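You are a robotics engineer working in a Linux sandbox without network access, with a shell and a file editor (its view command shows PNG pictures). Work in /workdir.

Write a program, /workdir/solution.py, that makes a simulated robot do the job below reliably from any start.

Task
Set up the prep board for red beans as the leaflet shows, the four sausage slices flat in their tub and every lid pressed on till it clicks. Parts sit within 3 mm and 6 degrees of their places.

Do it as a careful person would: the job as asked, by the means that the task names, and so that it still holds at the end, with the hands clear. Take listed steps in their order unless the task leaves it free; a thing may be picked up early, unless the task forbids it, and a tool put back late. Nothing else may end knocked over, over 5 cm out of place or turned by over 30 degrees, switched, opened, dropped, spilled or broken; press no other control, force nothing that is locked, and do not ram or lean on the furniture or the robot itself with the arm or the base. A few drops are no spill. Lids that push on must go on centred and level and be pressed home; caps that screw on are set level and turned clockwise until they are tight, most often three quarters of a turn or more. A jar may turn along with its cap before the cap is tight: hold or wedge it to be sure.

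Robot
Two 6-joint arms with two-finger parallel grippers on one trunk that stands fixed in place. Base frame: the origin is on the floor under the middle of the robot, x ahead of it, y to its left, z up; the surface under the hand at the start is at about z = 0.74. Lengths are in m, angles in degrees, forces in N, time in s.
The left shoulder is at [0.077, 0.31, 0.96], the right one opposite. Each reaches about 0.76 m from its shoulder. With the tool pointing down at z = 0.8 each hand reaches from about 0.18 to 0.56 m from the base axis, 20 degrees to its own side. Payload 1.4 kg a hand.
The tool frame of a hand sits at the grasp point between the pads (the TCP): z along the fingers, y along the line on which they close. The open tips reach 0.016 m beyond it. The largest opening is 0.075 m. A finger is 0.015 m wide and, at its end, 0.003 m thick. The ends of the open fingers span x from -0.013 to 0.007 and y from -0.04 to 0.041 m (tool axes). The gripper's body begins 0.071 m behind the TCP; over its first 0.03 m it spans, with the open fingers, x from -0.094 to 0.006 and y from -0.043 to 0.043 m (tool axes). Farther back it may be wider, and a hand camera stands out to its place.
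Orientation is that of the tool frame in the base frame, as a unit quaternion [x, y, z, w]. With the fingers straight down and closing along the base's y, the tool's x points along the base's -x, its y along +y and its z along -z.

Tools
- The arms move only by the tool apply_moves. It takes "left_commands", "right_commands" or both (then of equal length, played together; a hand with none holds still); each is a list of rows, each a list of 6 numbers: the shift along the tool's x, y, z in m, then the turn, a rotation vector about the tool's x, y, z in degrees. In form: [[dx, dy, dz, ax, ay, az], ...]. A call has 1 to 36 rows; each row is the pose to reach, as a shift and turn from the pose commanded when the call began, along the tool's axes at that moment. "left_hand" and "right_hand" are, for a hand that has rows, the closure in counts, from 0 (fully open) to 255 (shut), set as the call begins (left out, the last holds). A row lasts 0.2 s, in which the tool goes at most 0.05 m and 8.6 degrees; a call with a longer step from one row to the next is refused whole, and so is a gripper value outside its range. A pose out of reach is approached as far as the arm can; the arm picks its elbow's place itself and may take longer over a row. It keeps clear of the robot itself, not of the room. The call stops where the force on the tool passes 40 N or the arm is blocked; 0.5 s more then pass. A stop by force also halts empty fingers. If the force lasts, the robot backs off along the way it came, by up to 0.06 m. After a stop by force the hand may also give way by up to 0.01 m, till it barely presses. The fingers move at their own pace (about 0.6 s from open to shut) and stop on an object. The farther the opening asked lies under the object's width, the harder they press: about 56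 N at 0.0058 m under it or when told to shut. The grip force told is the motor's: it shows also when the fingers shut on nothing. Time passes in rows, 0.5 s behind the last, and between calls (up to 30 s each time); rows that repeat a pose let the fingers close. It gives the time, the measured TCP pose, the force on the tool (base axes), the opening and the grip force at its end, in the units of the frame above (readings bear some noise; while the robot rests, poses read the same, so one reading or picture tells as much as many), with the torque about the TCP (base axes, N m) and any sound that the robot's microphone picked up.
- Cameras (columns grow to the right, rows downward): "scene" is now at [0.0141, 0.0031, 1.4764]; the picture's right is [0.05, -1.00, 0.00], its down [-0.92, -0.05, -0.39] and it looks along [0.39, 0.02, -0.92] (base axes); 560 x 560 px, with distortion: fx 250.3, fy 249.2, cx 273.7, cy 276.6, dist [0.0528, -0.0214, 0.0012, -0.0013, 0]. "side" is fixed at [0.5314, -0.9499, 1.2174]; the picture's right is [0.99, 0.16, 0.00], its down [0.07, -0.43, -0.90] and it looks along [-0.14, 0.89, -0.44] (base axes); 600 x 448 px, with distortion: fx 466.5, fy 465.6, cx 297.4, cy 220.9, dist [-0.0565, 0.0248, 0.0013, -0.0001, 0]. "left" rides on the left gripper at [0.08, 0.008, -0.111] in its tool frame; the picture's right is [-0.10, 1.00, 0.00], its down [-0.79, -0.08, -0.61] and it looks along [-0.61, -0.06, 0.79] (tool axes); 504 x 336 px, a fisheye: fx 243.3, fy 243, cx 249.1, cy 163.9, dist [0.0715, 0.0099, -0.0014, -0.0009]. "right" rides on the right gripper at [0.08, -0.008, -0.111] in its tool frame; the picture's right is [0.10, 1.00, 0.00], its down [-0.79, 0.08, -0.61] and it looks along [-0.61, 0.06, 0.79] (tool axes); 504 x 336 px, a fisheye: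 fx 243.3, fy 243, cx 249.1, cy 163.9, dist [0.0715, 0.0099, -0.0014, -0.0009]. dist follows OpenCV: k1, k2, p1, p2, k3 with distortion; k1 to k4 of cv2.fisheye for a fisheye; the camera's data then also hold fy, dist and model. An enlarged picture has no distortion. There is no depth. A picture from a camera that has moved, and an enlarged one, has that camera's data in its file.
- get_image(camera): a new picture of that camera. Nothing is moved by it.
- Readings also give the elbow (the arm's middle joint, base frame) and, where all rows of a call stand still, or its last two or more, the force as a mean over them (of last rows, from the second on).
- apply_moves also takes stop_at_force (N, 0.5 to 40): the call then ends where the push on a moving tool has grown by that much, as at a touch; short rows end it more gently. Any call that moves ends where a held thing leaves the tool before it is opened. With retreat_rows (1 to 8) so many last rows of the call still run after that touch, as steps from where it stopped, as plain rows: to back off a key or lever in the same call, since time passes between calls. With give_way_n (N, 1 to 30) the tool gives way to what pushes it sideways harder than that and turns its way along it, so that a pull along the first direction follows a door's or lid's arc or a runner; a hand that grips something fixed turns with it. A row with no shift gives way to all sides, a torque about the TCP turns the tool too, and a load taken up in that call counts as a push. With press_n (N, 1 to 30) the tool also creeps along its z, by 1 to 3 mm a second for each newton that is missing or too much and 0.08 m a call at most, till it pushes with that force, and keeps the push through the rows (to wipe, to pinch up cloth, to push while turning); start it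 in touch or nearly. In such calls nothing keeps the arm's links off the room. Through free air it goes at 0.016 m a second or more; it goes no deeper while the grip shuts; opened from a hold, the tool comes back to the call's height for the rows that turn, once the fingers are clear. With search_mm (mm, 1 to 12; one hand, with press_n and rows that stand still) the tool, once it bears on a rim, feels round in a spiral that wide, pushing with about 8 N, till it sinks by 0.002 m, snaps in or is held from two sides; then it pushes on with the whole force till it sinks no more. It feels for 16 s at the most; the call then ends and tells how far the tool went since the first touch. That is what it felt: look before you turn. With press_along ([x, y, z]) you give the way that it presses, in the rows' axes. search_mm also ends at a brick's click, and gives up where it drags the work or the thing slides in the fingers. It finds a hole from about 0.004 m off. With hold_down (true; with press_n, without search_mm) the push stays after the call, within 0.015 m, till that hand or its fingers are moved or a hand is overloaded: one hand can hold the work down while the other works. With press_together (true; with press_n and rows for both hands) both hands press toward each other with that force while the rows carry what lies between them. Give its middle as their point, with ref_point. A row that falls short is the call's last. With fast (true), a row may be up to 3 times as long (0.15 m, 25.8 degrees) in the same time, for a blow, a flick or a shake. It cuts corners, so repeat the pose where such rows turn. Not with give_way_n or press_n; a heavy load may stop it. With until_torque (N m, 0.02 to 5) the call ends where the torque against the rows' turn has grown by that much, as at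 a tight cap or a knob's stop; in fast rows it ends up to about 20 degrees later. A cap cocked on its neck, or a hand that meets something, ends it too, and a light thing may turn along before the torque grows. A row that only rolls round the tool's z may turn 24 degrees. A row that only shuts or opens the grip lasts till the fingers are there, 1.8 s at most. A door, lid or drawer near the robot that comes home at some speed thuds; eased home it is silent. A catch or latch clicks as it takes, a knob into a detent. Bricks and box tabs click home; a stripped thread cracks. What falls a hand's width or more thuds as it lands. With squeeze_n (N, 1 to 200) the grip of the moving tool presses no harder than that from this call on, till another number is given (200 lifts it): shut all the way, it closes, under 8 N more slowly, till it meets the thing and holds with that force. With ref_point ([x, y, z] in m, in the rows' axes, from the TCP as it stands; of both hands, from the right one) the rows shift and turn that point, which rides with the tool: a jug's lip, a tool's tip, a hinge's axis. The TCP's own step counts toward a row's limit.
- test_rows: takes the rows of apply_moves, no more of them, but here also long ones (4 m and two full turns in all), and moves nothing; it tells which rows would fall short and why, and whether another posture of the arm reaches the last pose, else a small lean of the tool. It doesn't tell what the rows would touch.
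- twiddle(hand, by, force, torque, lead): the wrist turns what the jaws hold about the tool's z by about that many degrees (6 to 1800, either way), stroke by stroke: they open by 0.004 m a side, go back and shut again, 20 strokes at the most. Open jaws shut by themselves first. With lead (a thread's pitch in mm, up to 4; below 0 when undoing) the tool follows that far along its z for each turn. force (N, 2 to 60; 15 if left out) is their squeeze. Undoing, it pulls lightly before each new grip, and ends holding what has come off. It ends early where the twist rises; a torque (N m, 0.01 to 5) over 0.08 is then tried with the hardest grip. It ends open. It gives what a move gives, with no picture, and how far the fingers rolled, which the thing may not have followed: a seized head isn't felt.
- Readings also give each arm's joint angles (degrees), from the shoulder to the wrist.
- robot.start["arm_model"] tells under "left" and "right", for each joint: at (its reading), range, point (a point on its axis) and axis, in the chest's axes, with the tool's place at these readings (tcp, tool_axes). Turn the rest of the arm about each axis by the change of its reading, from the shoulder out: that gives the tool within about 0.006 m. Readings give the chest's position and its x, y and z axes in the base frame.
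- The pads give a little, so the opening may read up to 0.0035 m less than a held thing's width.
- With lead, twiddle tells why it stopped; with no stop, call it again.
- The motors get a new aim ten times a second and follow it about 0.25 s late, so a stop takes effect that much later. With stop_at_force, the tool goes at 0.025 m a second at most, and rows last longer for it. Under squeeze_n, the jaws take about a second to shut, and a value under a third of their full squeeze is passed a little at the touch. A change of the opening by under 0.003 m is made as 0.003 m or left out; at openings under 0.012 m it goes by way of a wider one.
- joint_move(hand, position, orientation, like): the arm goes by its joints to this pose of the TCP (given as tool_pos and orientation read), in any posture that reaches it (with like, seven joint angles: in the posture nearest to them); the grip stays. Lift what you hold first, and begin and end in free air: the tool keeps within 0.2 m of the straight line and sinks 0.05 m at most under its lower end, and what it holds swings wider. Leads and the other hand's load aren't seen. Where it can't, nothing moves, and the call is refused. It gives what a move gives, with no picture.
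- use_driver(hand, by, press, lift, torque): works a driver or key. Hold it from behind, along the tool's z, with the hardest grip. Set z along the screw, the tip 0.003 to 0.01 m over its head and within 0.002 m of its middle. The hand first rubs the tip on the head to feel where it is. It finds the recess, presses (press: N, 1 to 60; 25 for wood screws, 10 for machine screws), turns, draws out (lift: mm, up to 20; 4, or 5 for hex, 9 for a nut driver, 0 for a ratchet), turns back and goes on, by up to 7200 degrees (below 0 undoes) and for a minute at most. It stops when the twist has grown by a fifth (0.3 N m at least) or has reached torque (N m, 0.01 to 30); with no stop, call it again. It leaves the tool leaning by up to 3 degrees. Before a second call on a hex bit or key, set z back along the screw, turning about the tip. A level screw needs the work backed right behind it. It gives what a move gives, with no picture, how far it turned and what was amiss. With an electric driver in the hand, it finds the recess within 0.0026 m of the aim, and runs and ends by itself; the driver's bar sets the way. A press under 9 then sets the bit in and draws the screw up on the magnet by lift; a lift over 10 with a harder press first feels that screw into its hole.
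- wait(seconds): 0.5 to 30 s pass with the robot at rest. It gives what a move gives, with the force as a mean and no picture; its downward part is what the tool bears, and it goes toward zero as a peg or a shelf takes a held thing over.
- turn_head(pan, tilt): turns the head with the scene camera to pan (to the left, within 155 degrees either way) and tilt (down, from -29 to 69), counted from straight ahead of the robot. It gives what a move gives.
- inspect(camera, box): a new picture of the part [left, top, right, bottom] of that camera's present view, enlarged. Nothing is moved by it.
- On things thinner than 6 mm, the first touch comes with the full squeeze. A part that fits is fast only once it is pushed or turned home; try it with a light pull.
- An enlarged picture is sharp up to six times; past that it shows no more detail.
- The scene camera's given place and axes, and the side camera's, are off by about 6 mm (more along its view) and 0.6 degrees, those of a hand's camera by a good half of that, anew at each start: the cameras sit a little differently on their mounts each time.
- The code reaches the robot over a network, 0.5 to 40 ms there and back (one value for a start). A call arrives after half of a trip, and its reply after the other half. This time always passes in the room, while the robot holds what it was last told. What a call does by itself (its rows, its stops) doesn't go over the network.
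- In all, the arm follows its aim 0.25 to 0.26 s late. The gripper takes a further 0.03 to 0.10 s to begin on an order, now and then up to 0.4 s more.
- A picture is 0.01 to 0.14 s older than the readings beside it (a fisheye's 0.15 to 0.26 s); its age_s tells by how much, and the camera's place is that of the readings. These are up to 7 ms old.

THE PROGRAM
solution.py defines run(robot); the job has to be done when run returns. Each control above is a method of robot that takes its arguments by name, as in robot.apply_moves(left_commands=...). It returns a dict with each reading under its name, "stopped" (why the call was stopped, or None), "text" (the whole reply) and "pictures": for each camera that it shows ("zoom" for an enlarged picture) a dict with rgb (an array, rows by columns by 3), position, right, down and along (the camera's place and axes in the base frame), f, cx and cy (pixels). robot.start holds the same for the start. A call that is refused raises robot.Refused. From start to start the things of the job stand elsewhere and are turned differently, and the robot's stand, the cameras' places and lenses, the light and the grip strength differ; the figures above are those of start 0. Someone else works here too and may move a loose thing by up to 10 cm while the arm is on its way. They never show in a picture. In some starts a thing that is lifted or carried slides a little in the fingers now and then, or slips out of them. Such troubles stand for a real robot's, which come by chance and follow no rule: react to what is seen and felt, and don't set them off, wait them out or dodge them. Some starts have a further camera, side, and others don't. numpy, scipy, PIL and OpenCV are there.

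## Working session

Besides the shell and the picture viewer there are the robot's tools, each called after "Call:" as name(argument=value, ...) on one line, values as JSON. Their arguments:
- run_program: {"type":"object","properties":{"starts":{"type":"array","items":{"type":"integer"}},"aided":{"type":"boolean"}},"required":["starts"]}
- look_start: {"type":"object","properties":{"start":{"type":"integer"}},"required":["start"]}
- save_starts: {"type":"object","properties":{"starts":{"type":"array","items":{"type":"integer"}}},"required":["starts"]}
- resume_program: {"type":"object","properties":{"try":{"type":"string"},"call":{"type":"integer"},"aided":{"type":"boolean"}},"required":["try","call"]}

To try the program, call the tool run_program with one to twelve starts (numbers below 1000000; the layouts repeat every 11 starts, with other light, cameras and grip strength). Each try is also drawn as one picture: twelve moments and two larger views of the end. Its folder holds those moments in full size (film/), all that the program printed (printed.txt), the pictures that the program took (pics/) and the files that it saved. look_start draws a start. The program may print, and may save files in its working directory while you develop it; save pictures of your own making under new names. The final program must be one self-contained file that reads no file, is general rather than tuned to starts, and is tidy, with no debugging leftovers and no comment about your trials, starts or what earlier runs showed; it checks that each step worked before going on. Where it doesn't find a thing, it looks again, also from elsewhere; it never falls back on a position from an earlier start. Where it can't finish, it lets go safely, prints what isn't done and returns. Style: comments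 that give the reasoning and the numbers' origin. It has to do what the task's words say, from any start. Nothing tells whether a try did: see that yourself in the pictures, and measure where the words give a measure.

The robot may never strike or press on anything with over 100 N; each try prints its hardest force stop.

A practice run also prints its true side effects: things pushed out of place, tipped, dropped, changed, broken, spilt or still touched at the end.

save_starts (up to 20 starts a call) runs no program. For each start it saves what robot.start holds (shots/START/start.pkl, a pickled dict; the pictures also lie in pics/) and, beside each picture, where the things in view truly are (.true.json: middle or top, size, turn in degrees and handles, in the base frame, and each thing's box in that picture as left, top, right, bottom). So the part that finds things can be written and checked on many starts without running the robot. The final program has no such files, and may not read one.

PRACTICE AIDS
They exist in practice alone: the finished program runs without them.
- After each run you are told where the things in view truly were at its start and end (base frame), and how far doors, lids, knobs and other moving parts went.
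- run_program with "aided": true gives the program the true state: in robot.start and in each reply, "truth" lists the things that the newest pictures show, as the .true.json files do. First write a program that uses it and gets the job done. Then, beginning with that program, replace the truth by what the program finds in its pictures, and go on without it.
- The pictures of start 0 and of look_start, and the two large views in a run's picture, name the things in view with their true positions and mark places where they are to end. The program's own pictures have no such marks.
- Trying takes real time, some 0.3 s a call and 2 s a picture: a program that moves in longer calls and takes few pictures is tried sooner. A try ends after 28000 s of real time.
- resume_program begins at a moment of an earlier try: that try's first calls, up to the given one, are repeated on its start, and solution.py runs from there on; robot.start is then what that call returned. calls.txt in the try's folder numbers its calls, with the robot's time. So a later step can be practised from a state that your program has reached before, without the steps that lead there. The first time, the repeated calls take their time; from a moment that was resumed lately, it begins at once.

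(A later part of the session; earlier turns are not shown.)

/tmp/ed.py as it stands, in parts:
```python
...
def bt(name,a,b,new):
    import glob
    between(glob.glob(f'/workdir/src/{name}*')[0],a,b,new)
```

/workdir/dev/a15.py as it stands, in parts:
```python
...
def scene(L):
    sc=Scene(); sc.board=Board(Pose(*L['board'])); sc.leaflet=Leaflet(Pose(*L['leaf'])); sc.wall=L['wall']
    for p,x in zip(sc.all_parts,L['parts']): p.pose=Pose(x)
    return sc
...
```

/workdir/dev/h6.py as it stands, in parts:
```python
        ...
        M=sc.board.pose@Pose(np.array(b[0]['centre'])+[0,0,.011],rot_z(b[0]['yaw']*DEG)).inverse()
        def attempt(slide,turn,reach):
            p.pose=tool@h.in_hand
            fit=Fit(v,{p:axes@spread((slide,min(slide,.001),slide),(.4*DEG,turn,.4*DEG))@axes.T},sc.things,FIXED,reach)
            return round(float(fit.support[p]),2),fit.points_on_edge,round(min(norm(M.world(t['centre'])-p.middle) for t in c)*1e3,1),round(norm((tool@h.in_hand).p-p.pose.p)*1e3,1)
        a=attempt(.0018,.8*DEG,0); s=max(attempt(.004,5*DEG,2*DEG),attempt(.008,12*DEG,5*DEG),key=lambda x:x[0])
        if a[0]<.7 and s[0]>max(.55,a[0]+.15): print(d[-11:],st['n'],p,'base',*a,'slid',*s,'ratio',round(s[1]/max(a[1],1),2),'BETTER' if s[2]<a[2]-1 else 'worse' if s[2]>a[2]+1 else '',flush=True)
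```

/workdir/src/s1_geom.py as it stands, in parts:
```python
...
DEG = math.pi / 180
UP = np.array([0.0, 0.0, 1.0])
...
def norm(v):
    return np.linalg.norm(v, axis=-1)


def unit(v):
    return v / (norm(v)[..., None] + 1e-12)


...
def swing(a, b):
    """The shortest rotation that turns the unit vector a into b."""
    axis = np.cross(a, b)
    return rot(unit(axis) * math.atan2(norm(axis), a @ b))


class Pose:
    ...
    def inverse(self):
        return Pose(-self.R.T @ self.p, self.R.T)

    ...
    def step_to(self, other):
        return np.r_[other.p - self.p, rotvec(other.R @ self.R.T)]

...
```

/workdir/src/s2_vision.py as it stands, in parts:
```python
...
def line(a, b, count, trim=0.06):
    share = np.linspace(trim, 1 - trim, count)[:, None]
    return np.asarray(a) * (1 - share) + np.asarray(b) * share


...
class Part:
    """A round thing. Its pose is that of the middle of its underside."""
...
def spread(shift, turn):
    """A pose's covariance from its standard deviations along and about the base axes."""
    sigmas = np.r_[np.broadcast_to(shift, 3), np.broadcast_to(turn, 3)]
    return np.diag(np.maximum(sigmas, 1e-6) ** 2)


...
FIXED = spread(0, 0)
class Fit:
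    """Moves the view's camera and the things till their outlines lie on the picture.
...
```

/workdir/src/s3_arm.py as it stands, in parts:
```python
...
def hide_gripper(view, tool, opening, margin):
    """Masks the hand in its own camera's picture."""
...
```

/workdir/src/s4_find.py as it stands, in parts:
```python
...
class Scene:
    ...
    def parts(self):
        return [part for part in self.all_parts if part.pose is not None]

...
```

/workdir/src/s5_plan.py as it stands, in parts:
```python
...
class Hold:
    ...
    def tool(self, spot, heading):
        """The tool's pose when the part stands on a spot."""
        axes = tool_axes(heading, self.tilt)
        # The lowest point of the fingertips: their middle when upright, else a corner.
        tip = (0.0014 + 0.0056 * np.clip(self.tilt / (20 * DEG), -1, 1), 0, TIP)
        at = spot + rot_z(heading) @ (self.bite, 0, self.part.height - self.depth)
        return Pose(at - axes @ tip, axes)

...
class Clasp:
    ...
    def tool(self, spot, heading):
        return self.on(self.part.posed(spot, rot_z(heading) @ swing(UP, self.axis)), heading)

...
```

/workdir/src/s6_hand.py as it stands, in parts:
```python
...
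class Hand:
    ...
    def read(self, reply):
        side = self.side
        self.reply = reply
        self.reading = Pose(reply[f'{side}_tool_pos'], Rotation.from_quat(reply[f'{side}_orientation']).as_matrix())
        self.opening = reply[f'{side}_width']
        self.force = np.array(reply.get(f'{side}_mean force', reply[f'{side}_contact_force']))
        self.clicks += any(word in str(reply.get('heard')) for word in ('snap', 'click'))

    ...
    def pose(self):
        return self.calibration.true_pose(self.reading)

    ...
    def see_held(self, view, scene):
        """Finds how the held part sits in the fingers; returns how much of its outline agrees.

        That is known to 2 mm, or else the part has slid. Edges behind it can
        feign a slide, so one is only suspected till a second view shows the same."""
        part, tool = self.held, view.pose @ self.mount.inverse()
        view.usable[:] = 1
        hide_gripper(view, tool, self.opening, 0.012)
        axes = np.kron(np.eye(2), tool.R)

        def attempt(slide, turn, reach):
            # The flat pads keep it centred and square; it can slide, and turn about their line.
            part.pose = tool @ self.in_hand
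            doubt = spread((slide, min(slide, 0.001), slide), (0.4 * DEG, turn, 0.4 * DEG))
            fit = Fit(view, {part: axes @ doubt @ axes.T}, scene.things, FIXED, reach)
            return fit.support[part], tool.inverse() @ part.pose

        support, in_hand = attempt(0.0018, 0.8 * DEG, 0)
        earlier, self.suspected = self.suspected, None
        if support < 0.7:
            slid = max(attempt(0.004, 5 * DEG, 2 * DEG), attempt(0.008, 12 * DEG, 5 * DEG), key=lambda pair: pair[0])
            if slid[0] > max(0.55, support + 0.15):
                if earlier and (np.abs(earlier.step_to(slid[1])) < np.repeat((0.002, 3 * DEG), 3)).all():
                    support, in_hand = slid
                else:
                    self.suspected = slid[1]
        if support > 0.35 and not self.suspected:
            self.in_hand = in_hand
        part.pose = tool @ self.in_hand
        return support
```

```bash
cd /workdir; sed -n 1,330p src/s2*.py; cat dev/ed.py dev/mk.sh dev/lib.py
```

```text
# ---------------------------------------------------------------------------
# Pictures
# ---------------------------------------------------------------------------

# A tone is a log colour on three axes: brightness, red against green, yellow
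# against blue. Exposure and colour cast cancel in the difference of two tones.
TONE_AXES = np.array([[0.3, 0.3, 0.3], [0.71, -0.71, 0], [0.41, 0.41, -0.82]], np.float32)
# Each surface's tone less the table's, on top and on an upright side, as measured in pictures.
TONES = {name: np.array(pair) for name, pair in {
    'table': ((0, 0, 0), (0, 0, 0)),
    'wood': ((0.13, 0.16, 0.44), (-0.6, 0.17, 0.45)),
    'recess': ((-0.1, 0.2, 0.49), (-0.55, 0.25, 0.6)),
    'red': ((-0.5, 0.95, 0.65), (-0.9, 0.9, 0.6)),
    'green': ((-0.55, -0.55, 0.33), (-1.0, -0.47, 0.25)),
    'yellow': ((-0.07, 0.12, 1.2), (-0.48, 0.17, 1.0)),
    'white': ((0.42, 0.04, 0.07), (0.05, 0.03, 0.07)),
    'orange': ((-0.36, 0.55, 1.12), (-0.66, 0.5, 0.85)),
    'black': ((-0.93, 0.02, 0.01), (-1.0, 0.07, 0.13)),
    'brown': ((-0.43, 0.28, 0.57), (-0.75, 0.18, 0.45)),
    'meat': ((0.17, 0.21, 0.19), (-0.85, 0.45, 0.4)),
}.items()}
DARKER = np.array([-0.6, 0, 0])  # inside a tub
FACING_UP = np.array([0.3, 0, 0])  # what a part's side gains, and its end loses, when it lies


def tone(rgb):
    return np.log(rgb + 12) @ TONE_AXES.T


class View:
    """One picture with its lens and the pose of its camera."""

    def __init__(self, picture, pose=None):
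        self.rgb = np.ascontiguousarray(picture['rgb'])
        self.size = np.array(self.rgb.shape[1::-1])
        self.focal = np.array([picture['f'], picture.get('fy', picture['f'])])
        self.centre = np.array([picture['cx'], picture['cy']])
        self.model = picture.get('model')
        self.dist = picture.get('dist')
        axes = np.array([picture['right'], picture['down'], picture['along']]).T
        self.stated = Pose(picture['position'], Rotation.from_matrix(axes).as_matrix())
        self.pose = pose or self.stated
        self.smooth = cv2.GaussianBlur(self.rgb.astype(np.float32), (0, 0), 0.7)
        self.tones = tone(self.smooth)
        self.usable = np.ones(self.rgb.shape[:2], np.float32)
        # What an edge counts for if its contrast is not the expected one.
        self.leniency = 0.0

    def project(self, points):
        c = self.pose.local(points)
        if self.model == 'fisheye':
            r = norm(c[..., :2]) + 1e-12
            t = np.arctan2(r, c[..., 2])
            bent = t * (1 + sum(k * t ** (2 * i + 2) for i, k in enumerate(self.dist)))
            xy = c[..., :2] * (np.where(t < 1.5, bent, 3.0) / r)[..., None]
        else:
            xy = c[..., :2] / np.maximum(c[..., 2:], 1e-3)
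            if self.model == 'radial':
                k1, k2, p1, p2, k3 = self.dist
                x, y = xy[..., 0], xy[..., 1]
                r2 = np.minimum(x * x + y * y, 2.5)
                gain = 1 + k1 * r2 + k2 * r2 ** 2 + k3 * r2 ** 3
                xy = np.stack([x * gain + 2 * p1 * x * y + p2 * (r2 + 2 * x * x),
                               y * gain + p1 * (r2 + 2 * y * y) + 2 * p2 * x * y], -1)
        return xy * self.focal + self.centre

    def sample(self, image, pixels):
        """Values of an image of this picture's size at pixels; zero outside of it."""
        flat = np.clip(pixels, -1e4, 1e4).reshape(-1, 2).astype(np.float32)
        count = len(flat)
        # cv2.remap takes its points as rows of limited length.
        grid = np.zeros((count // 1024 + 1, 1024, 2), np.float32)
        grid.reshape(-1, 2)[:count] = flat
        values = cv2.remap(image, grid, None, cv2.INTER_LINEAR, borderValue=0)
        return values.reshape(-1, *image.shape[2:])[:count].reshape(
            *pixels.shape[:-1], *image.shape[2:])

    def hide(self, points, margin):
        """Leaves the convex hull of these points, and margin pixels round it, unused."""
        pixels = np.clip(self.project(points), -3000, 3000).astype(np.int32)
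        hull = cv2.convexHull(pixels)
        cv2.fillConvexPoly(self.usable, hull, 0)
        cv2.polylines(self.usable, [hull], True, 0, max(1, int(2 * margin)))


# ---------------------------------------------------------------------------
# The things and their outlines
# ---------------------------------------------------------------------------

class Edges:
    """Points on outlines, each with its tangent, its outward normal and the
    tones on its inner and outer side (NaN: whatever lies behind)."""

    def __init__(self, points, tangents, normals, inner, outer=None):
        shape = np.shape(points)
        self.points = np.array(points, float)
        self.tangents = np.broadcast_to(tangents, shape).astype(float)
        self.normals = np.broadcast_to(normals, shape).astype(float)
        self.inner = np.broadcast_to(inner, shape).astype(float)
        self.outer = np.broadcast_to(np.nan if outer is None else outer, shape).astype(float)

    def fields(self):
        return self.points, self.tangents, self.normals, self.inner, self.outer

    def __getitem__(self, keep):
        return Edges(*(f[keep] for f in self.fields()))

    def placed(self, pose):
        return Edges(pose.world(self.points), self.tangents @ pose.R.T,
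                     self.normals @ pose.R.T, self.inner, self.outer)

    @staticmethod
    def join(parts):
        return Edges(*(np.concatenate(f) for f in zip(*(p.fields() for p in parts))))


def ring(count):
    """Unit radials and tangents round the z axis."""
    a = (np.arange(count) + 0.5) * 2 * math.pi / count
    radial = np.c_[np.cos(a), np.sin(a), np.zeros(count)]
    return radial, np.cross(UP, radial)


def line(a, b, count, trim=0.06):
    share = np.linspace(trim, 1 - trim, count)[:, None]
    return np.asarray(a) * (1 - share) + np.asarray(b) * share


def slab(origin, direction, low, high):
    """The stretch of origin + t * direction that lies between low and high."""
    direction = np.where(np.abs(direction) < 1e-12, 1e-12, direction)
    a, b = (low - origin) / direction, (high - origin) / direction
    return np.minimum(a, b), np.maximum(a, b)


# Radius, height and the radius of the rounded edges, measured in enlarged pictures.
SHAPES = {
    'tub': (0.0267, 0.060, 0.001), 'jar': (0.0178, 0.056, 0.001),
    'lid': (0.0301, 0.014, 0.0012), 'slice': (0.0188, 0.012, 0.0012),
    'plate': (0.075, 0.010, 0.0),
}
TUB_BORE, TUB_FLOOR = 0.0243, 0.004
# A slice's pale face is ringed by its dark skin. In a stack, each takes up a little more than its height.
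SLICE_FACE, SLICE_PITCH = 0.0178, 0.0126
SLICE_PLAY = TUB_BORE - SHAPES['slice'][0]
PLATE_FLOOR = 0.004
RAISED_Z = TABLE_Z + 0.0065  # between the plate's floor and a recess's
# How far a lid reaches down over its tub's rim, lying loose and pressed home.
LID_RESTING, LID_HOME = 0.0055, 0.008
# A jar's label covers 141 degrees of it, between 21 and 34.5 mm up; its cap begins at 42 mm.
LABEL_ARC, LABEL_RADIUS, CAP_FROM = 141, 0.0188, 0.042


class Part:
    """A round thing. Its pose is that of the middle of its underside."""

    def __init__(self, kind, colour, pose):
        self.kind, self.colour, self.pose = kind, colour, pose
        self.radius, self.height, self.rounding = SHAPES[kind]
        self.doubt = None
        self.mishaps = collections.Counter()  # by the hand's side and tilt
        self.label = np.zeros(360)  # for each degree round a jar: seen labelled (1) or bare (-1)
        self.label_looks = []  # the headings with which the label has been looked for where it stands
        self.unsure = False  # whether a hand has yet to make out how it lies
        self.mirages = []  # where the head has seen it and a hand has not

    def __str__(self):
        return 'sausage slice' if self.kind == 'slice' else f'{self.colour} {self.kind}'

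    @property
    def top_tone(self):
        return TONES[self.colour][0] - FACING_UP * math.sin(self.pose.lean)

    @property
    def side_tone(self):
        return TONES[self.colour][1] + FACING_UP * math.sin(self.pose.lean)

    @property
    def top(self):
        return self.pose.world([0, 0, self.height])

    @property
    def middle(self):
        return self.pose.world([0, 0, self.height / 2])

    @property
    def rise(self):
        """How far its middle is over its lowest point."""
        return self.radius * math.sin(self.pose.lean) + self.height / 2 * abs(math.cos(self.pose.lean))

    @property
    def spot(self):
        """The point under its middle on whatever it rests on."""
        return self.middle - UP * self.rise

    @property
    def fallen(self):
        return self.pose.lean > 16 * DEG

    @property
    def astray(self):
        """Whether it is anything but upright on the table or the plate."""
        return self.fallen or self.spot[2] > RAISED_Z

    def posed(self, spot, axes):
        """Its pose when it rests on a spot with these axes."""
        return Pose(spot - Part(self.kind, self.colour, Pose(R=axes)).spot, axes)

    def resting(self, spot, axes):
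        """Its pose when it stands or lies on a spot, with about these axes."""
        axis = axes[:, 2]
        level = unit(axis * ((0, 0, 1) if abs(axis[2]) > 0.7 else (1, 1, 0)))
        return self.posed(spot, swing(axis, level) @ axes)

    def flipped(self):
        """Its pose with the ends swapped."""
        return Pose(self.top, self.pose.R @ rot_x(math.pi))

    def label_middles(self):
        """Where the middle of a jar's label may point, in its own axes, for all that has been seen."""
        score = ndimage.uniform_filter1d(self.label, LABEL_ARC, mode='wrap') * LABEL_ARC
        return ring(360)[0][score > score.max() - 1.5]

    def doubt_label(self, trust):
        """It has been moved, so that what was seen of its label counts for less."""
        self.label *= trust
        self.label_looks = []

    @property
    def label_known(self):
        middles = self.label_middles()
        return (middles @ middles.T).min() > math.cos(8 * DEG)

    def hull(self, grow=0.0):
        radial = ring(20)[0] * (self.radius + grow)
        return self.pose.world(np.r_[radial - grow * UP, radial + (self.height + grow) * UP])

    def crossing(self, starts, directions, grow=0.0):
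        """Where the lines starts + t * directions enter and leave it."""
        o, d = self.pose.local(starts), directions @ self.pose.R
        a = (d[:, :2] ** 2).sum(1) + 1e-12
        b = (o[:, :2] * d[:, :2]).sum(1)
        disc = b * b - a * ((o[:, :2] ** 2).sum(1) - (self.radius + grow) ** 2)
        root = np.sqrt(np.maximum(disc, 0))
        low, high = slab(o[:, 2], d[:, 2], -grow, self.height + grow)
        enter, leave = np.maximum((-b - root) / a, low), np.minimum((-b + root) / a, high)
        return enter, np.where(disc > 0, leave, enter - 1)

    def edges(self, eye):
        e = self.pose.local(eye)
        radial, tangent = ring(48)
        if self.kind == 'plate':
            return Edges(radial * self.radius + UP * self.height, tangent, radial, self.top_tone).placed(self.pose)
        facing = radial @ e > self.radius
        reach, parts = norm(e[:2]), []
        for z, outward in ((self.height, 1), (0.0, -1)):
            # A rounded edge is a torus: its outline lies beside its core,
            # square to the line of sight.
            core = radial * (self.radius - self.rounding) + UP * (z - outward * self.rounding)
            normal = unit(np.cross(tangent, e - core))
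            normal *= np.sign(((radial + outward * UP) * normal).sum(1))[:, None]
            end_seen = outward * (e[2] - z) > 0
            top_seen = end_seen and outward > 0
            rim = Edges(core + normal * self.rounding, tangent, normal, self.top_tone if top_seen else self.side_tone)
            parts.append(rim[facing != end_seen])
            if top_seen and self.kind == 'jar' and e[2] - z < 0.3 * reach:
                # At a grazing angle the cap shines grey, so that its near edge is the clearer one.
                parts.append(rim[facing])
        if reach > self.radius * 1.05:
            for sign in (1, -1):
                side = rot_z(direction(e) + sign * math.acos(self.radius / reach))[:, 0]
                foot = side * self.radius
                parts.append(Edges(line(foot, foot + UP * self.height, int(self.height / 0.004), 0.15),
                                   UP, side, self.side_tone))
        if e[2] > self.height + 0.01:
            if self.kind == 'tub':
                parts.append(Edges(radial * TUB_BORE + UP * self.height, tangent, radial,
                                   self.top_tone + DARKER, self.top_tone)[radial @ unit(e * (1, 1, 0)) > -0.5])
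            if self.kind == 'slice':
                parts.append(Edges(radial * (self.radius - self.rounding) + UP * self.height,
                                   tangent, radial, self.top_tone, self.side_tone)[facing])
        return Edges.join(parts).placed(self.pose)


class Board:
    """The prep board. Its pose is that of the middle of its top face; x runs
    along its rows as the leaflet reads, y from the jars' row to the tubs'.
    The measures come from a rectified picture of it."""

    kind = 'board'
    HALF = np.array([0.165, 0.082])
    THICKNESS = 0.022
    DEPTH = 0.014
    CHAMFER = 0.0015
    COLUMNS = (-0.12, -0.04, 0.04, 0.12)
    # Each row: its y, its recesses' radius, the y of its colour dots, the leaflet's colours.
    ROWS = {'tub': (0.042, 0.0278, -0.002, ('yellow', 'green', 'white', 'red')),
            'jar': (-0.036, 0.0188, -0.069, ('orange', 'black', 'yellow', 'brown'))}
    DOT_OFFSET, DOT_RADIUS = -0.0295, 0.006

    def __init__(self, pose):
        self.pose = pose
        self.top_tone, self.side_tone = TONES['wood']
        # All else is mapped from it, the arms included.
        self.doubt = on_table(0.0005, 0.1 * DEG)

    def __str__(self):
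        return 'prep board'

    @property
    def front(self):
        """The direction from which the leaflet shows it."""
        return direction(-self.pose.R[:, 1])

    def seat(self, part):
        """The middle of the floor of the part's recess."""
        y, _, _, colours = self.ROWS[part.kind]
        return self.pose.world([self.COLUMNS[colours.index(part.colour)], y, -self.DEPTH])

    def crossing(self, starts, directions, grow=0.0):
        low, high = slab(self.pose.local(starts), directions @ self.pose.R,
                         np.r_[-self.HALF, -self.THICKNESS] - grow, np.r_[self.HALF, 0] + grow)
        return low.max(1), high.min(1)

    def edges(self, eye):
        e = self.pose.local(eye)
        parts = []
        corners = [np.r_[self.HALF * s, 0] for s in ((1, 1), (-1, 1), (-1, -1), (1, -1))]
        for a, b in zip(corners, corners[1:] + corners[:1]):
            along = unit(b - a)
def edit(path,*pairs):
    s=open(path).read()
    for a,b in pairs:
        assert s.count(a)==1,(path,s.count(a),a)
        s=s.replace(a,b)
    open(path,'w').write(s)
def between(path,a,b,new):
    s=open(path).read(); assert s.count(a)==1,(a,s.count(a)); i=s.index(a); j=s.index(b,i+1) if b else len(s)
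    open(path,'w').write(s[:i]+new+s[j:])
def ed(name,a,b):
    import glob
    edit(glob.glob(f'/workdir/src/{name}*')[0],(a,b))
def bt(name,a,b,new):
    import glob
    between(glob.glob(f'/workdir/src/{name}*')[0],a,b,new)
#!/bin/bash
cd /workdir/dev && cat "$@" > ../solution.py
import glob,pickle,json,sys,time
for _f in sorted(glob.glob('/workdir/src/s*.py')): exec(compile(open(_f).read(),_f,'exec'))
np.set_printoptions(precision=4,suppress=True,linewidth=200)
NAMES={'celery tub':('tub','yellow'),'pepper tub':('tub','green'),'onion tub':('tub','white'),'sausage tub':('tub','red'),'cajun seasoning jar':('jar','orange'),'black pepper jar':('jar','black'),'bouillon jar':('jar','yellow'),'thyme jar':('jar','brown'),'thick sausage slice':('slice','meat')}
def truth_things(s):
    T={}
    for f in glob.glob(f'/workdir/shots/{s}/pics/*.true.json'):
        for t in json.load(open(f))['things']: T[(t['name'],tuple(t['centre']))]=t
    out=[]
    for t in T.values():
        c=np.array(t['centre'])
        if t['name']=='prep board': out.insert(0,Board(Pose(c+[0,0,.011],rot_z(t['yaw']*DEG))))
        elif t['name'] in NAMES: out.append(Part(*NAMES[t['name']],Pose(c-[0,0,t['size'][2]/2])))
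    return out
def draw(view,things,others=None,scale=2,reach=2.0):
    im=cv2.resize((view.rgb*(0.6+0.4*view.usable[...,None])).astype(np.uint8),None,fx=scale,fy=scale,interpolation=cv2.INTER_CUBIC)[...,::-1].copy()
    tr=Trace(view,things,others or things); f,c,v=tr.measure(reach)
    for u,ff,cc,vv in zip(tr.pixels,f,c,v):
        if vv: cv2.circle(im,tuple((((u+.5)*scale-.5)*8).astype(int)),8,(255,255,0) if cc>.2 and abs(ff)<1.2 else (255,0,255),-1,shift=3)
    return im
def grid(ims,cols,name):
    h=max(i.shape[0] for i in ims); w=max(i.shape[1] for i in ims); o=np.zeros((h*((len(ims)-1)//cols+1),w*cols,3),np.uint8)
    for k,i in enumerate(ims): o[k//cols*h:k//cols*h+i.shape[0],k%cols*w:k%cols*w+i.shape[1]]=i
    cv2.imwrite(f'/workdir/pics/{name}.png',o)
def views(d):
    out=[]
    with open(f'/workdir/runs/{d}/views.pkl','rb') as f:
        while True:
            try: out.append(pickle.load(f))
            except EOFError: return out
def restore(st,fit=True):
    """hand, view, scene of a logged hand view"""
    sc=Scene()
    for p,s in zip(sc.all_parts,st['parts']):
        if s is not None: p.pose=Pose(s[0],s[1]); p.doubt=s[2]
    sc.board=Board(Pose(*st['board'][:2])); sc.leaflet=st['leaflet'] and Leaflet(Pose(*st['leaflet'])); sc.wall=st['wall']
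    h=Hand.__new__(Hand); h.side=st['side']; h.calibration=c=Calibration(h.side); c.state,c.doubt=st['cal'][0].copy(),st['cal'][1].copy(); c.last_view=Pose(*st['cal'][2:])
    h.reading=Pose(*st['reading']); h.mount=Pose(*st['mount']); h.mount_doubt=st['mount_doubt']; h.opening=st['opening']; h.suspected=None
    h.held=None if st['held'] is None else sc.all_parts[st['held']]; h.in_hand=st['in_hand'] and Pose(*st['in_hand'])
    L=st['lens']; v=View(dict(rgb=cv2.imdecode(st['png'],1),f=L['focal'][0],fy=L['focal'][1],cx=L['centre'][0],cy=L['centre'][1],model=L['model'],dist=L['dist'],position=[0,0,0],right=[1,0,0],down=[0,1,0],along=[0,0,1]))
    f=None
    if fit:
        f=h.place_view(v,sc,st['point'],8)
        if h.held: h.see_held(v,sc)
    return h,v,sc,f
def load(f):
    d=json.load(open(f[:-4]+'.json')); d['rgb']=cv2.imread(f)[...,::-1].copy(); return d
TNAME={v:k for k,v in NAMES.items()}
def true_entry(st,part):
    c=[t for t in st['truth'] if t['name']==TNAME.get((part.kind,part.colour))]
    return min(c,key=lambda t:norm(np.array(t['centre'])-part.middle)) if c else None
def head(run,n):
    st=pickle.load(open(f'/workdir/runs/{run}/head{n:04d}.pkl','rb'))
    sc=Scene()
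    for p,s in zip(sc.all_parts,st['parts']):
        if s is not None: p.pose=Pose(s[0],s[1]); p.doubt=s[2]
    sc.placed=[sc.all_parts[i] for i in st['placed']]; sc.clicked=[p for p in sc.placed if p.kind=='lid']
    sc.board=Board(Pose(*st['board'][:2])); sc.leaflet=st['leaflet'] and Leaflet(Pose(*st['leaflet'])); sc.wall=st['wall']
    v=View(dict(rgb=cv2.imdecode(st['png'],1),f=st['focal'][0],cx=st['centre'][0],cy=st['centre'][1],position=[0,0,0],right=[1,0,0],down=[0,1,0],along=[0,0,1]),Pose(*st['pose']))
    v.usable=cv2.imdecode(st['usable'],0).astype(np.float32)
    return v,sc,st
def crop(v,p,half=70,scale=4):
    u=v.project(np.array(p,float)).astype(int); im=cv2.getRectSubPix(v.rgb,(2*half,2*half),(float(u[0]),float(u[1])))
    return cv2.resize(im,None,fx=scale,fy=scale,interpolation=cv2.INTER_CUBIC)[...,::-1].copy()
```

```bash
cd /workdir/dev; python - <<'E'
s=open('h6.py').read()
s=s.replace("round(norm((tool@h.in_hand).p-p.pose.p)*1e3,1)\n","parts(p)\n")
s=s.replace("        def attempt","        def parts(p):\n            b=Part(p.kind,p.colour,tool@h.in_hand); d=(p.middle-b.middle)*1e3; y=unit(tool.R[:,1]*(1,1,0)); s=unit(b.middle-v.pose.p)\n            return f'(fw {d@np.cross(y,UP):.1f} up {d[2]:.1f} sight {d@s:.1f} turn {b.pose.step_to(p.pose)[3:]@y/DEG:.0f})'\n        def attempt")
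s=s.replace("'base',*a,","'base',*a[:3],").replace("'ratio',round(s[1]/max(a[1],1),2),","")
open('h7.py','w').write(s)
E
nproc; (python h7.py 0 > h7_0.out 2>&1 &) ; timeout 550 python h7.py 1 > h7_1.out 2>&1; sleep 5; cat h7_0.out h7_1.out | sort -k4,4 -k3,3 | cut -c1-150
```

```text
2
040_start70 515 black jar base 0.63 34 2.0 slid 0.81 42 5.3 (fw 3.2 up -2.4 sight 3.8 turn 5) worse
032_start50 574 brown jar base 0.62 33 2.3 slid 0.82 42 10.9 (fw 7.1 up -8.5 sight 11.1 turn 10) worse
035_start52 519 brown jar base 0.51 18 1.4 slid 0.83 29 1.7 (fw -0.9 up 0.6 sight -0.3 turn 4) 
035_start52 521 brown jar base 0.51 18 2.1 slid 0.83 29 2.2 (fw -0.9 up 0.6 sight -0.3 turn 4) 
040_start72 513 brown jar base 0.53 28 6.1 slid 0.72 36 5.0 (fw -1.0 up 2.4 sight -2.6 turn 6) BETTER
2_start9917 499 brown jar base 0.51 25 0.9 slid 0.71 36 6.0 (fw -5.2 up 4.7 sight -6.6 turn 6) worse
032_start46 614 orange jar base 0.46 26 3.2 slid 0.82 47 1.5 (fw 0.2 up -3.0 sight 1.8 turn -0) BETTER
032_start50 506 orange jar base 0.69 45 1.9 slid 0.9 44 1.2 (fw -12.1 up 3.9 sight -12.6 turn 4) 
032_start46 665 yellow jar base 0.48 32 3.3 slid 0.9 45 0.8 (fw -11.5 up 2.9 sight -11.8 turn 7) BETTER
032_start46 667 yellow jar base 0.64 42 2.6 slid 0.9 45 2.0 (fw -12.0 up 3.5 sight -12.5 turn 4) 
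032_start46 669 yellow jar base 0.55 36 3.0 slid 0.81 43 1.4 (fw 2.3 up -1.6 sight 2.6 turn 14) BETTER
037_start58 577 yellow jar base 0.49 26 1.3 slid 0.66 35 2.8 (fw 0.9 up -0.1 sight 0.8 turn 6) worse
035_start53 342 green lid base 0.64 25 1.3 slid 0.87 34 3.2 (fw -0.9 up -0.1 sight -0.7 turn -3) worse
038_start62 309 green lid base 0.45 19 3.3 slid 0.81 35 8.7 (fw 7.3 up -2.4 sight 7.5 turn 3) worse
038_start62 311 green lid base 0.61 25 1.9 slid 0.95 39 3.5 (fw 3.4 up -1.9 sight 3.6 turn 3) worse
038_start62 313 green lid base 0.61 25 1.3 slid 0.98 40 2.5 (fw 3.2 up -1.8 sight 3.4 turn 3) worse
040_start68 300 green lid base 0.12 5 5.5 slid 0.72 28 0.5 (fw 2.3 up 4.1 sight 1.2 turn -0) BETTER
040_start68 302 green lid base 0.1 4 3.9 slid 0.64 25 1.1 (fw 2.2 up 4.0 sight 1.1 turn -0) BETTER
/036_start5 171 white lid base 0.09 3 6.4 slid 0.67 28 1.9 (fw -3.3 up -8.4 sight 0.5 turn 3) BETTER
037_start56 415 white lid base 0.33 14 2.1 slid 0.65 24 1.7 (fw -1.9 up 2.9 sight -2.0 turn -0) 
037_start56 417 white lid base 0.21 9 2.8 slid 0.59 24 1.1 (fw 0.1 up 3.0 sight -0.2 turn -1) BETTER
037_start56 419 white lid base 0.12 5 3.6 slid 0.66 27 1.0 (fw 0.4 up 3.0 sight 0.2 turn -1) BETTER
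038_start62 345 white lid base 0.66 25 2.8 slid 0.82 32 2.3 (fw 2.9 up -3.2 sight 4.3 turn -5) 
032_start45 418 sausage slice base 0.47 24 12.3 slid 0.76 38 2.7 (fw -6.1 up 9.2 sight -10.9 turn -28) BETTER
032_start45 420 sausage slice base 0.53 27 12.7 slid 0.85 41 0.9 (fw -7.4 up 11.3 sight -13.3 turn -29) BETTER
032_start47 177 sausage slice base 0.23 12 5.9 slid 0.93 40 2.3 (fw 0.6 up 3.9 sight -0.3 turn 0) BETTER
032_start47 179 sausage slice base 0.23 12 5.5 slid 0.98 43 3.0 (fw 1.5 up 3.8 sight 0.6 turn 0) BETTER
035_start53 235 sausage slice base 0.62 25 1.5 slid 0.78 32 1.5 (fw 0.5 up -2.8 sight 0.8 turn 3) 
040_start74 226 sausage slice base 0.25 13 5.4 slid 0.93 43 2.6 (fw -0.9 up 4.1 sight -1.9 turn -0) BETTER
040_start74 228 sausage slice base 0.21 11 5.2 slid 0.91 42 3.1 (fw -1.7 up 4.2 sight -2.5 turn 0) BETTER
035_start53 127 green tub base 0.52 39 5.8 slid 0.88 71 0.9 (fw 0.2 up -6.4 sight 5.1 turn -2) BETTER
035_start53 129 green tub base 0.55 41 6.8 slid 0.91 74 0.7 (fw 0.1 up -6.4 sight 5.0 turn -2) BETTER
039_start67 73 white tub base 0.41 32 7.4 slid 0.76 55 0.3 (fw 0.4 up 4.4 sight -1.3 turn -0) BETTER
039_start67 75 white tub base 0.38 29 7.5 slid 0.78 56 0.3 (fw 0.4 up 4.5 sight -1.3 turn -0) BETTER
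040_start70 147 yellow tub base 0.66 49 1.1 slid 0.92 66 0.2 (fw -1.2 up 1.9 sight -2.2 turn -0) 
```

```bash
cd /workdir/dev; pgrep -f h7.py; wc -l h7_*.out; tail -3 h7_0.out h7_1.out | cut -c1-200; ls ../runs | grep -E '^0(4|5)' | tr '\n' ' '
```

```text
  24 h7_0.out
  14 h7_1.out
  38 total
040_start68 040_start69 040_start70 040_start71 040_start72 040_start73 040_start74 040_start75 040_start76 040_start77 040_start78 041_start1101 041_start11019 041_start12121 041_start2203 041_start3305 041_start4407 041_start5509 041_start6611 041_start7713 041_start8815 041_start9917 042_start9917 043_start9917 044_start9917 045_start83 045_start90 046_start20001 046_start20002 046_start20003 046_start20004 046_start20005 046_start20006 046_start20007 046_start20008 046_start20009 046_start20010 046_start20011 047_start68 048_start68 049_start68 049_start77 050_start20012 051_start64 051_start68 051_start71 051_start73 051_start75 051_start77 052_start66 052_start67 052_start69 052_start70 052_start72 052_start74 tail: option used in invalid context -- 3
```

```bash
cd /workdir/dev; tail -n 4 h7_0.out | cut -c1-200; tail -n 4 h7_1.out | cut -c1-200; ls ../runs/052_start74 | grep -v jpg; grep -n "held" ../runs/052_start74/log.txt | cut -c1-200 | head -30
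```

```text
2_start9917 499 brown jar base 0.51 25 0.9 slid 0.71 36 6.0 (fw -5.2 up 4.7 sight -6.6 turn 6) worse
052_start74 115 sausage slice base 0.59 24 1.9 slid 0.79 33 3.3 (fw 3.7 up -1.7 sight 3.9 turn 4) worse
052_start74 117 sausage slice base 0.51 21 2.6 slid 0.88 37 8.6 (fw 8.9 up -2.5 sight 9.2 turn 3) worse
052_start74 119 sausage slice base 0.54 22 2.0 slid 0.86 37 8.8 (fw 10.2 up -2.8 sight 10.6 turn 2) worse
038_start62 313 green lid base 0.61 25 1.3 slid 0.98 40 2.5 (fw 3.2 up -1.8 sight 3.4 turn 3) worse
038_start62 345 white lid base 0.66 25 2.8 slid 0.82 32 2.3 (fw 2.9 up -3.2 sight 4.3 turn -5) 
039_start67 73 white tub base 0.41 32 7.4 slid 0.76 55 0.3 (fw 0.4 up 4.4 sight -1.3 turn -0) BETTER
039_start67 75 white tub base 0.38 29 7.5 slid 0.78 56 0.3 (fw 0.4 up 4.5 sight -1.3 turn -0) BETTER
calls.txt
film
film.png
head0052.pkl
head0094.pkl
head0137.pkl
head0163.pkl
head0213.pkl
head0234.pkl
head0267.pkl
head0279.pkl
head0287.pkl
head0302.pkl
head0320.pkl
head0350.pkl
head0361.pkl
head0369.pkl
head0419.pkl
head0435.pkl
head0450.pkl
head0461.pkl
log.txt
peek.pkl
pics
printed.txt
rec.pkl
solution.py
views.pkl
51:[39]   held red tub 0.87  change [-0.2, -0.7, 0.1, 0.1, 0.4, -0.0] lean 0.9 foot [0.3268 0.0505 0.8301] | est-true [0.4, -1.9, 0.1] tilt 0
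55:[41]   held red tub 0.79  change [0.2, 0.4, -1.0, -0.0, -0.0, 0.0] lean 0.1 foot [0.3276 0.051  0.7729] | est-true [-0.3, -1.2, -0.1] tilt 1
88:[65]   held sausage slice 0.86  change [-0.2, -0.2, 0.6, -0.0, -0.2, 0.0] lean 0.4 foot [0.3272 0.0481 0.8284] | est-true [0.3, -0.5, -0.6] tilt 0
91:[67]   held sausage slice 0.93  change [-0.5, 0.3, 0.5, 0.0, -0.0, -0.0] lean 0.1 foot [0.3297 0.0508 0.8202] | est-true [0.8, 0.7, -0.8] tilt 0
122:[86]   STOPPED nd): the held thing left the tool; the commanded pose is now the measured one
123:[86]   STALL stopped in row 9 (left hand): the held thing left the tool joints [25.2, 66.9, 0.0, 42.0, 22.7, 93.3, 8.3] model [-25.2, 67.0, 41.9, 22.8, -3.3, -8.3] cmd [-25.2, 67.0, 41.9, 22.8, -3
124:[86] PRINT Trouble: the left hand stopped in row 9 (left hand): the held thing left the tool.
162:[113]   held sausage slice 0.74  change [-0.4, -1.1, -1.0, 0.0, 0.2, -0.0] lean 1.1 foot [0.3269 0.0468 0.8316] | est-true [0.1, -1.4, 0.6] tilt 1
165:[115]   held sausage slice 0.59 SUSPECT [-0.7, 0.3, 3.6, 0.1, 3.7, -0.1] change [0.0, 0.0, 0.0, 0.0, 0.0, 0.0] lean 0.6 foot [0.324  0.0504 0.8193] | est-true [0.8, -1.6, 0.3] tilt 1
168:[117]   held sausage slice 0.51 SUSPECT [-3.4, 1.3, 8.3, 0.0, 2.7, -0.1] change [0.0, 0.0, 0.0, 0.0, 0.0, 0.0] lean 0.7 foot [0.3232 0.0487 0.8368] | est-true [0.6, -1.3, -0.2] tilt 1
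171:[119]   held sausage slice 0.86  change [-4.1, 1.6, 9.4, 0.0, 2.4, -0.1] lean 3.8 foot [0.3258 0.0579 0.8523] | est-true [4.0, 7.1, -2.7] tilt 1
174:[121]   held sausage slice 0.88  change [0.0, 0.1, 0.1, -0.0, -0.1, 0.0] lean 0.8 foot [0.3262 0.0501 0.8184] | est-true [3.9, 8.3, -2.6] tilt 2
215:[149]   held sausage slice 0.7  change [-0.3, -0.2, 1.2, 0.0, 0.1, 0.0] lean 0.2 foot [0.336  0.0539 0.8294] | est-true [0.2, 0.3, -1.6] tilt 0
218:[151]   held sausage slice 0.96  change [-0.4, 0.4, 0.1, -0.1, -0.2, -0.0] lean 0.9 foot [0.3325 0.0515 0.8166] | est-true [0.5, -0.0, -1.4] tilt 1
256:[175]   STOPPED nd): the held thing left the tool; the commanded pose is now the measured one
257:[175]   STALL stopped in row 1 (left hand): the held thing left the tool joints [44.1, 25.4, 0.0, 108.4, 36.4, 84.9, -21.5] model [-44.1, 25.4, 108.5, 36.3, 5.1, 21.6] cmd [-44.1, 25.4, 108.5, 36.
266:[180]   held sausage slice 0.9  change [-1.8, -0.2, 1.3, -0.1, -0.3, 0.0] lean 0.9 foot [0.483  0.4793 0.8349] | est-true [-5.7, 2.0, 1.9] tilt 2
298:[197]   held sausage slice 0.92  change [1.1, -0.2, 0.1, -0.0, 0.0, 0.0] lean 0.5 foot [0.3348 0.0456 0.83  ] | est-true [-0.1, -0.5, -1.0] tilt 1
301:[199]   held sausage slice 0.92  change [-0.3, 0.1, -0.1, 0.0, 0.1, -0.0] lean 0.5 foot [0.3328 0.0465 0.8179] | est-true [0.5, -0.7, -1.1] tilt 0
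389:[252]   held sausage slice 0.82  change [0.7, -0.2, 1.5, -0.0, -0.1, 0.0] lean 0.6 foot [0.3271 0.0534 0.8257] | est-true [0.1, -0.8, -0.3] tilt 1
392:[254]   held sausage slice 0.96  change [-0.1, 0.2, -0.5, -0.0, 0.1, 0.0] lean 0.5 foot [0.3303 0.0529 0.8182] | est-true [-0.5, -0.3, 0.2] tilt 0
607:[384]   held sausage slice 0.9  change [-0.4, -0.2, 1.0, 0.0, -0.5, -0.0] lean 0.7 foot [ 0.34   -0.1207  0.8317] | est-true [-0.0, -0.7, -0.3] tilt 1
643:[402]   held sausage slice 0.84  change [-0.2, -0.3, 0.2, -0.0, -0.1, 0.0] lean 0.3 foot [0.3245 0.0554 0.8299] | est-true [0.1, -0.9, -0.1] tilt 0
646:[404]   held sausage slice 0.98  change [-0.5, 0.2, 0.2, 0.0, -0.0, -0.0] lean 0.3 foot [0.3255 0.0547 0.8192] | est-true [0.4, -1.0, -0.8] tilt 0
```

```bash
cd /workdir/dev; cp -r ../src ../src_bak8; python - <<'E'
from ed import *
bt('s6',"        part, tool = self.held, view.pose @ self.mount.inverse()\n        view.usable[:] = 1",None,'''        part, tool = self.held, view.pose @ self.mount.inverse()
        view.usable[:] = 1
        hide_gripper(view, tool, self.opening, 0.012)
        # Level along the pads, across them, and down.
        axes = np.kron(np.eye(2), swing(tool.R[:, 2], -UP) @ tool.R)

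        def attempt(slides, turn, reach):
            # The flat pads keep it centred and square; it can slide, and turn about their line.
            part.pose = tool @ self.in_hand
            doubt = spread(slides, (0.4 * DEG, turn, 0.4 * DEG))
            fit = Fit(view, {part: axes @ doubt @ axes.T}, scene.things, FIXED, reach)
            return fit.support[part], part.pose

        def is_plain(pose):
            # A slide along the line of sight changes only its size, which is too easily feigned.
            step, sight = (tool @ self.in_hand).step_to(pose), unit(pose.p - view.pose.p)
            shift = step[:3] + np.cross(step[3:], pose.R[:, 2] * part.height / 2)
            return abs(shift @ sight) < 2 * norm(np.cross(shift, sight)) or norm(step[3:]) > 12 * DEG

        # A slice shows better on the plate than between the fingers, save for its height.
        slides = (0.0008, 0.0002, 0.0015) if part.kind == 'slice' else (0.0018, 0.001, 0.0018)
        support, pose = attempt(slides, 0.8 * DEG, 0)
        earlier, self.suspected = self.suspected, None
        if support < 0.7:
            fits = (attempt((0.004, 0.001, 0.004), 5 * DEG, 2 * DEG), attempt((0.008, 0.001, 0.008), 12 * DEG, 5 * DEG))
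            better, slid = max(fits, key=lambda fit: fit[0] * is_plain(fit[1]))
            if better > max(0.55, support + 0.15) and is_plain(slid):
                if earlier and (np.abs(earlier.step_to(tool.inverse() @ slid)) < np.repeat((0.002, 3 * DEG), 3)).all():
                    support, pose = better, slid
                else:
                    self.suspected = tool.inverse() @ slid
        if support > 0.35 and not self.suspected:
            self.in_hand = tool.inverse() @ pose
        part.pose = tool @ self.in_hand
        return support
''')
E
sed -n 1,121p ../src/s1*.py; tail -c 200 ../src_bak8/s6*.py | od -c | tail -n 4; head -c 50 ../src/s7*.py
```

```text
"""Sets up the prep board for red beans in the leaflet's order: the tubs into their
recesses, the sausage slices into the red tub, the lids on, then the jars.

The head camera maps the table by fitting the things' known outlines to its pictures.
The arms are some millimetres and degrees from where they are read, so each hand finds
its own pose by fitting the same outlines to its own camera's pictures, and looks again
just before it takes or leaves anything. One move is planned at a time, from the table as
it was last seen, so that a part that has been moved or dropped is simply taken up anew.

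Lengths are in m, angles in rad, forces in N, and poses in the base frame unless stated.
"""

import collections
import contextlib
import copy
import functools
import itertools
import math

import cv2
import numpy as np
from scipy import ndimage
from scipy.spatial.transform import Rotation

# ---------------------------------------------------------------------------
# Geometry
# ---------------------------------------------------------------------------

DEG = math.pi / 180
UP = np.array([0.0, 0.0, 1.0])
TABLE_Z = 0.74


def rot_x(a):
    c, s = math.cos(a), math.sin(a)
    return np.array([[1, 0, 0], [0, c, -s], [0, s, c]])


def rot_y(a):
    c, s = math.cos(a), math.sin(a)
    return np.array([[c, 0, s], [0, 1, 0], [-s, 0, c]])


def rot_z(a):
    c, s = math.cos(a), math.sin(a)
    return np.array([[c, -s, 0], [s, c, 0], [0, 0, 1]])


def rot(vector):
    return cv2.Rodrigues(np.asarray(vector, float))[0]


def rotvec(matrix):
    return Rotation.from_matrix(matrix).as_rotvec()


def norm(v):
    return np.linalg.norm(v, axis=-1)


def unit(v):
    return v / (norm(v)[..., None] + 1e-12)


def at_most(v, length):
    return unit(v) * min(norm(v), length)


def wrap(angle):
    return (angle + math.pi) % (2 * math.pi) - math.pi


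def direction(v):
    """Where a vector points, seen from above."""
    return math.atan2(v[1], v[0])


def swing(a, b):
    """The shortest rotation that turns the unit vector a into b."""
    axis = np.cross(a, b)
    return rot(unit(axis) * math.atan2(norm(axis), a @ b))


class Pose:
    """A frame: its origin p and its axes, the columns of R."""

    def __init__(self, p=(0, 0, 0), R=None):
        self.p = np.array(p, float)
        self.R = np.eye(3) if R is None else np.array(R, float)

    def __matmul__(self, other):
        return Pose(self.p + self.R @ other.p, self.R @ other.R)

    def inverse(self):
        return Pose(-self.R.T @ self.p, self.R.T)

    def world(self, points):
        return np.asarray(points) @ self.R.T + self.p

    def local(self, points):
        return (np.asarray(points) - self.p) @ self.R

    def shifted(self, shift):
        return Pose(self.p + shift, self.R)

    def nudged(self, step):
        """Shifted by step[:3] and turned about its origin by step[3:], in the outer axes."""
        return Pose(self.p + step[:3], rot(step[3:]) @ self.R)

    def step_to(self, other):
        return np.r_[other.p - self.p, rotvec(other.R @ self.R.T)]

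    def toward(self, other, share):
        return self.nudged(self.step_to(other) * share)

    @property
    def lean(self):
        """The angle between its z axis and the vertical."""
        return math.acos(min(1.0, max(-1.0, self.R[2, 2])))


0000240   l       @       s   e   l   f   .   i   n   _   h   a   n   d
0000260  \n                                   r   e   t   u   r   n    
0000300   s   u   p   p   o   r   t  \n
0000310
# ------------------------------------------------
```

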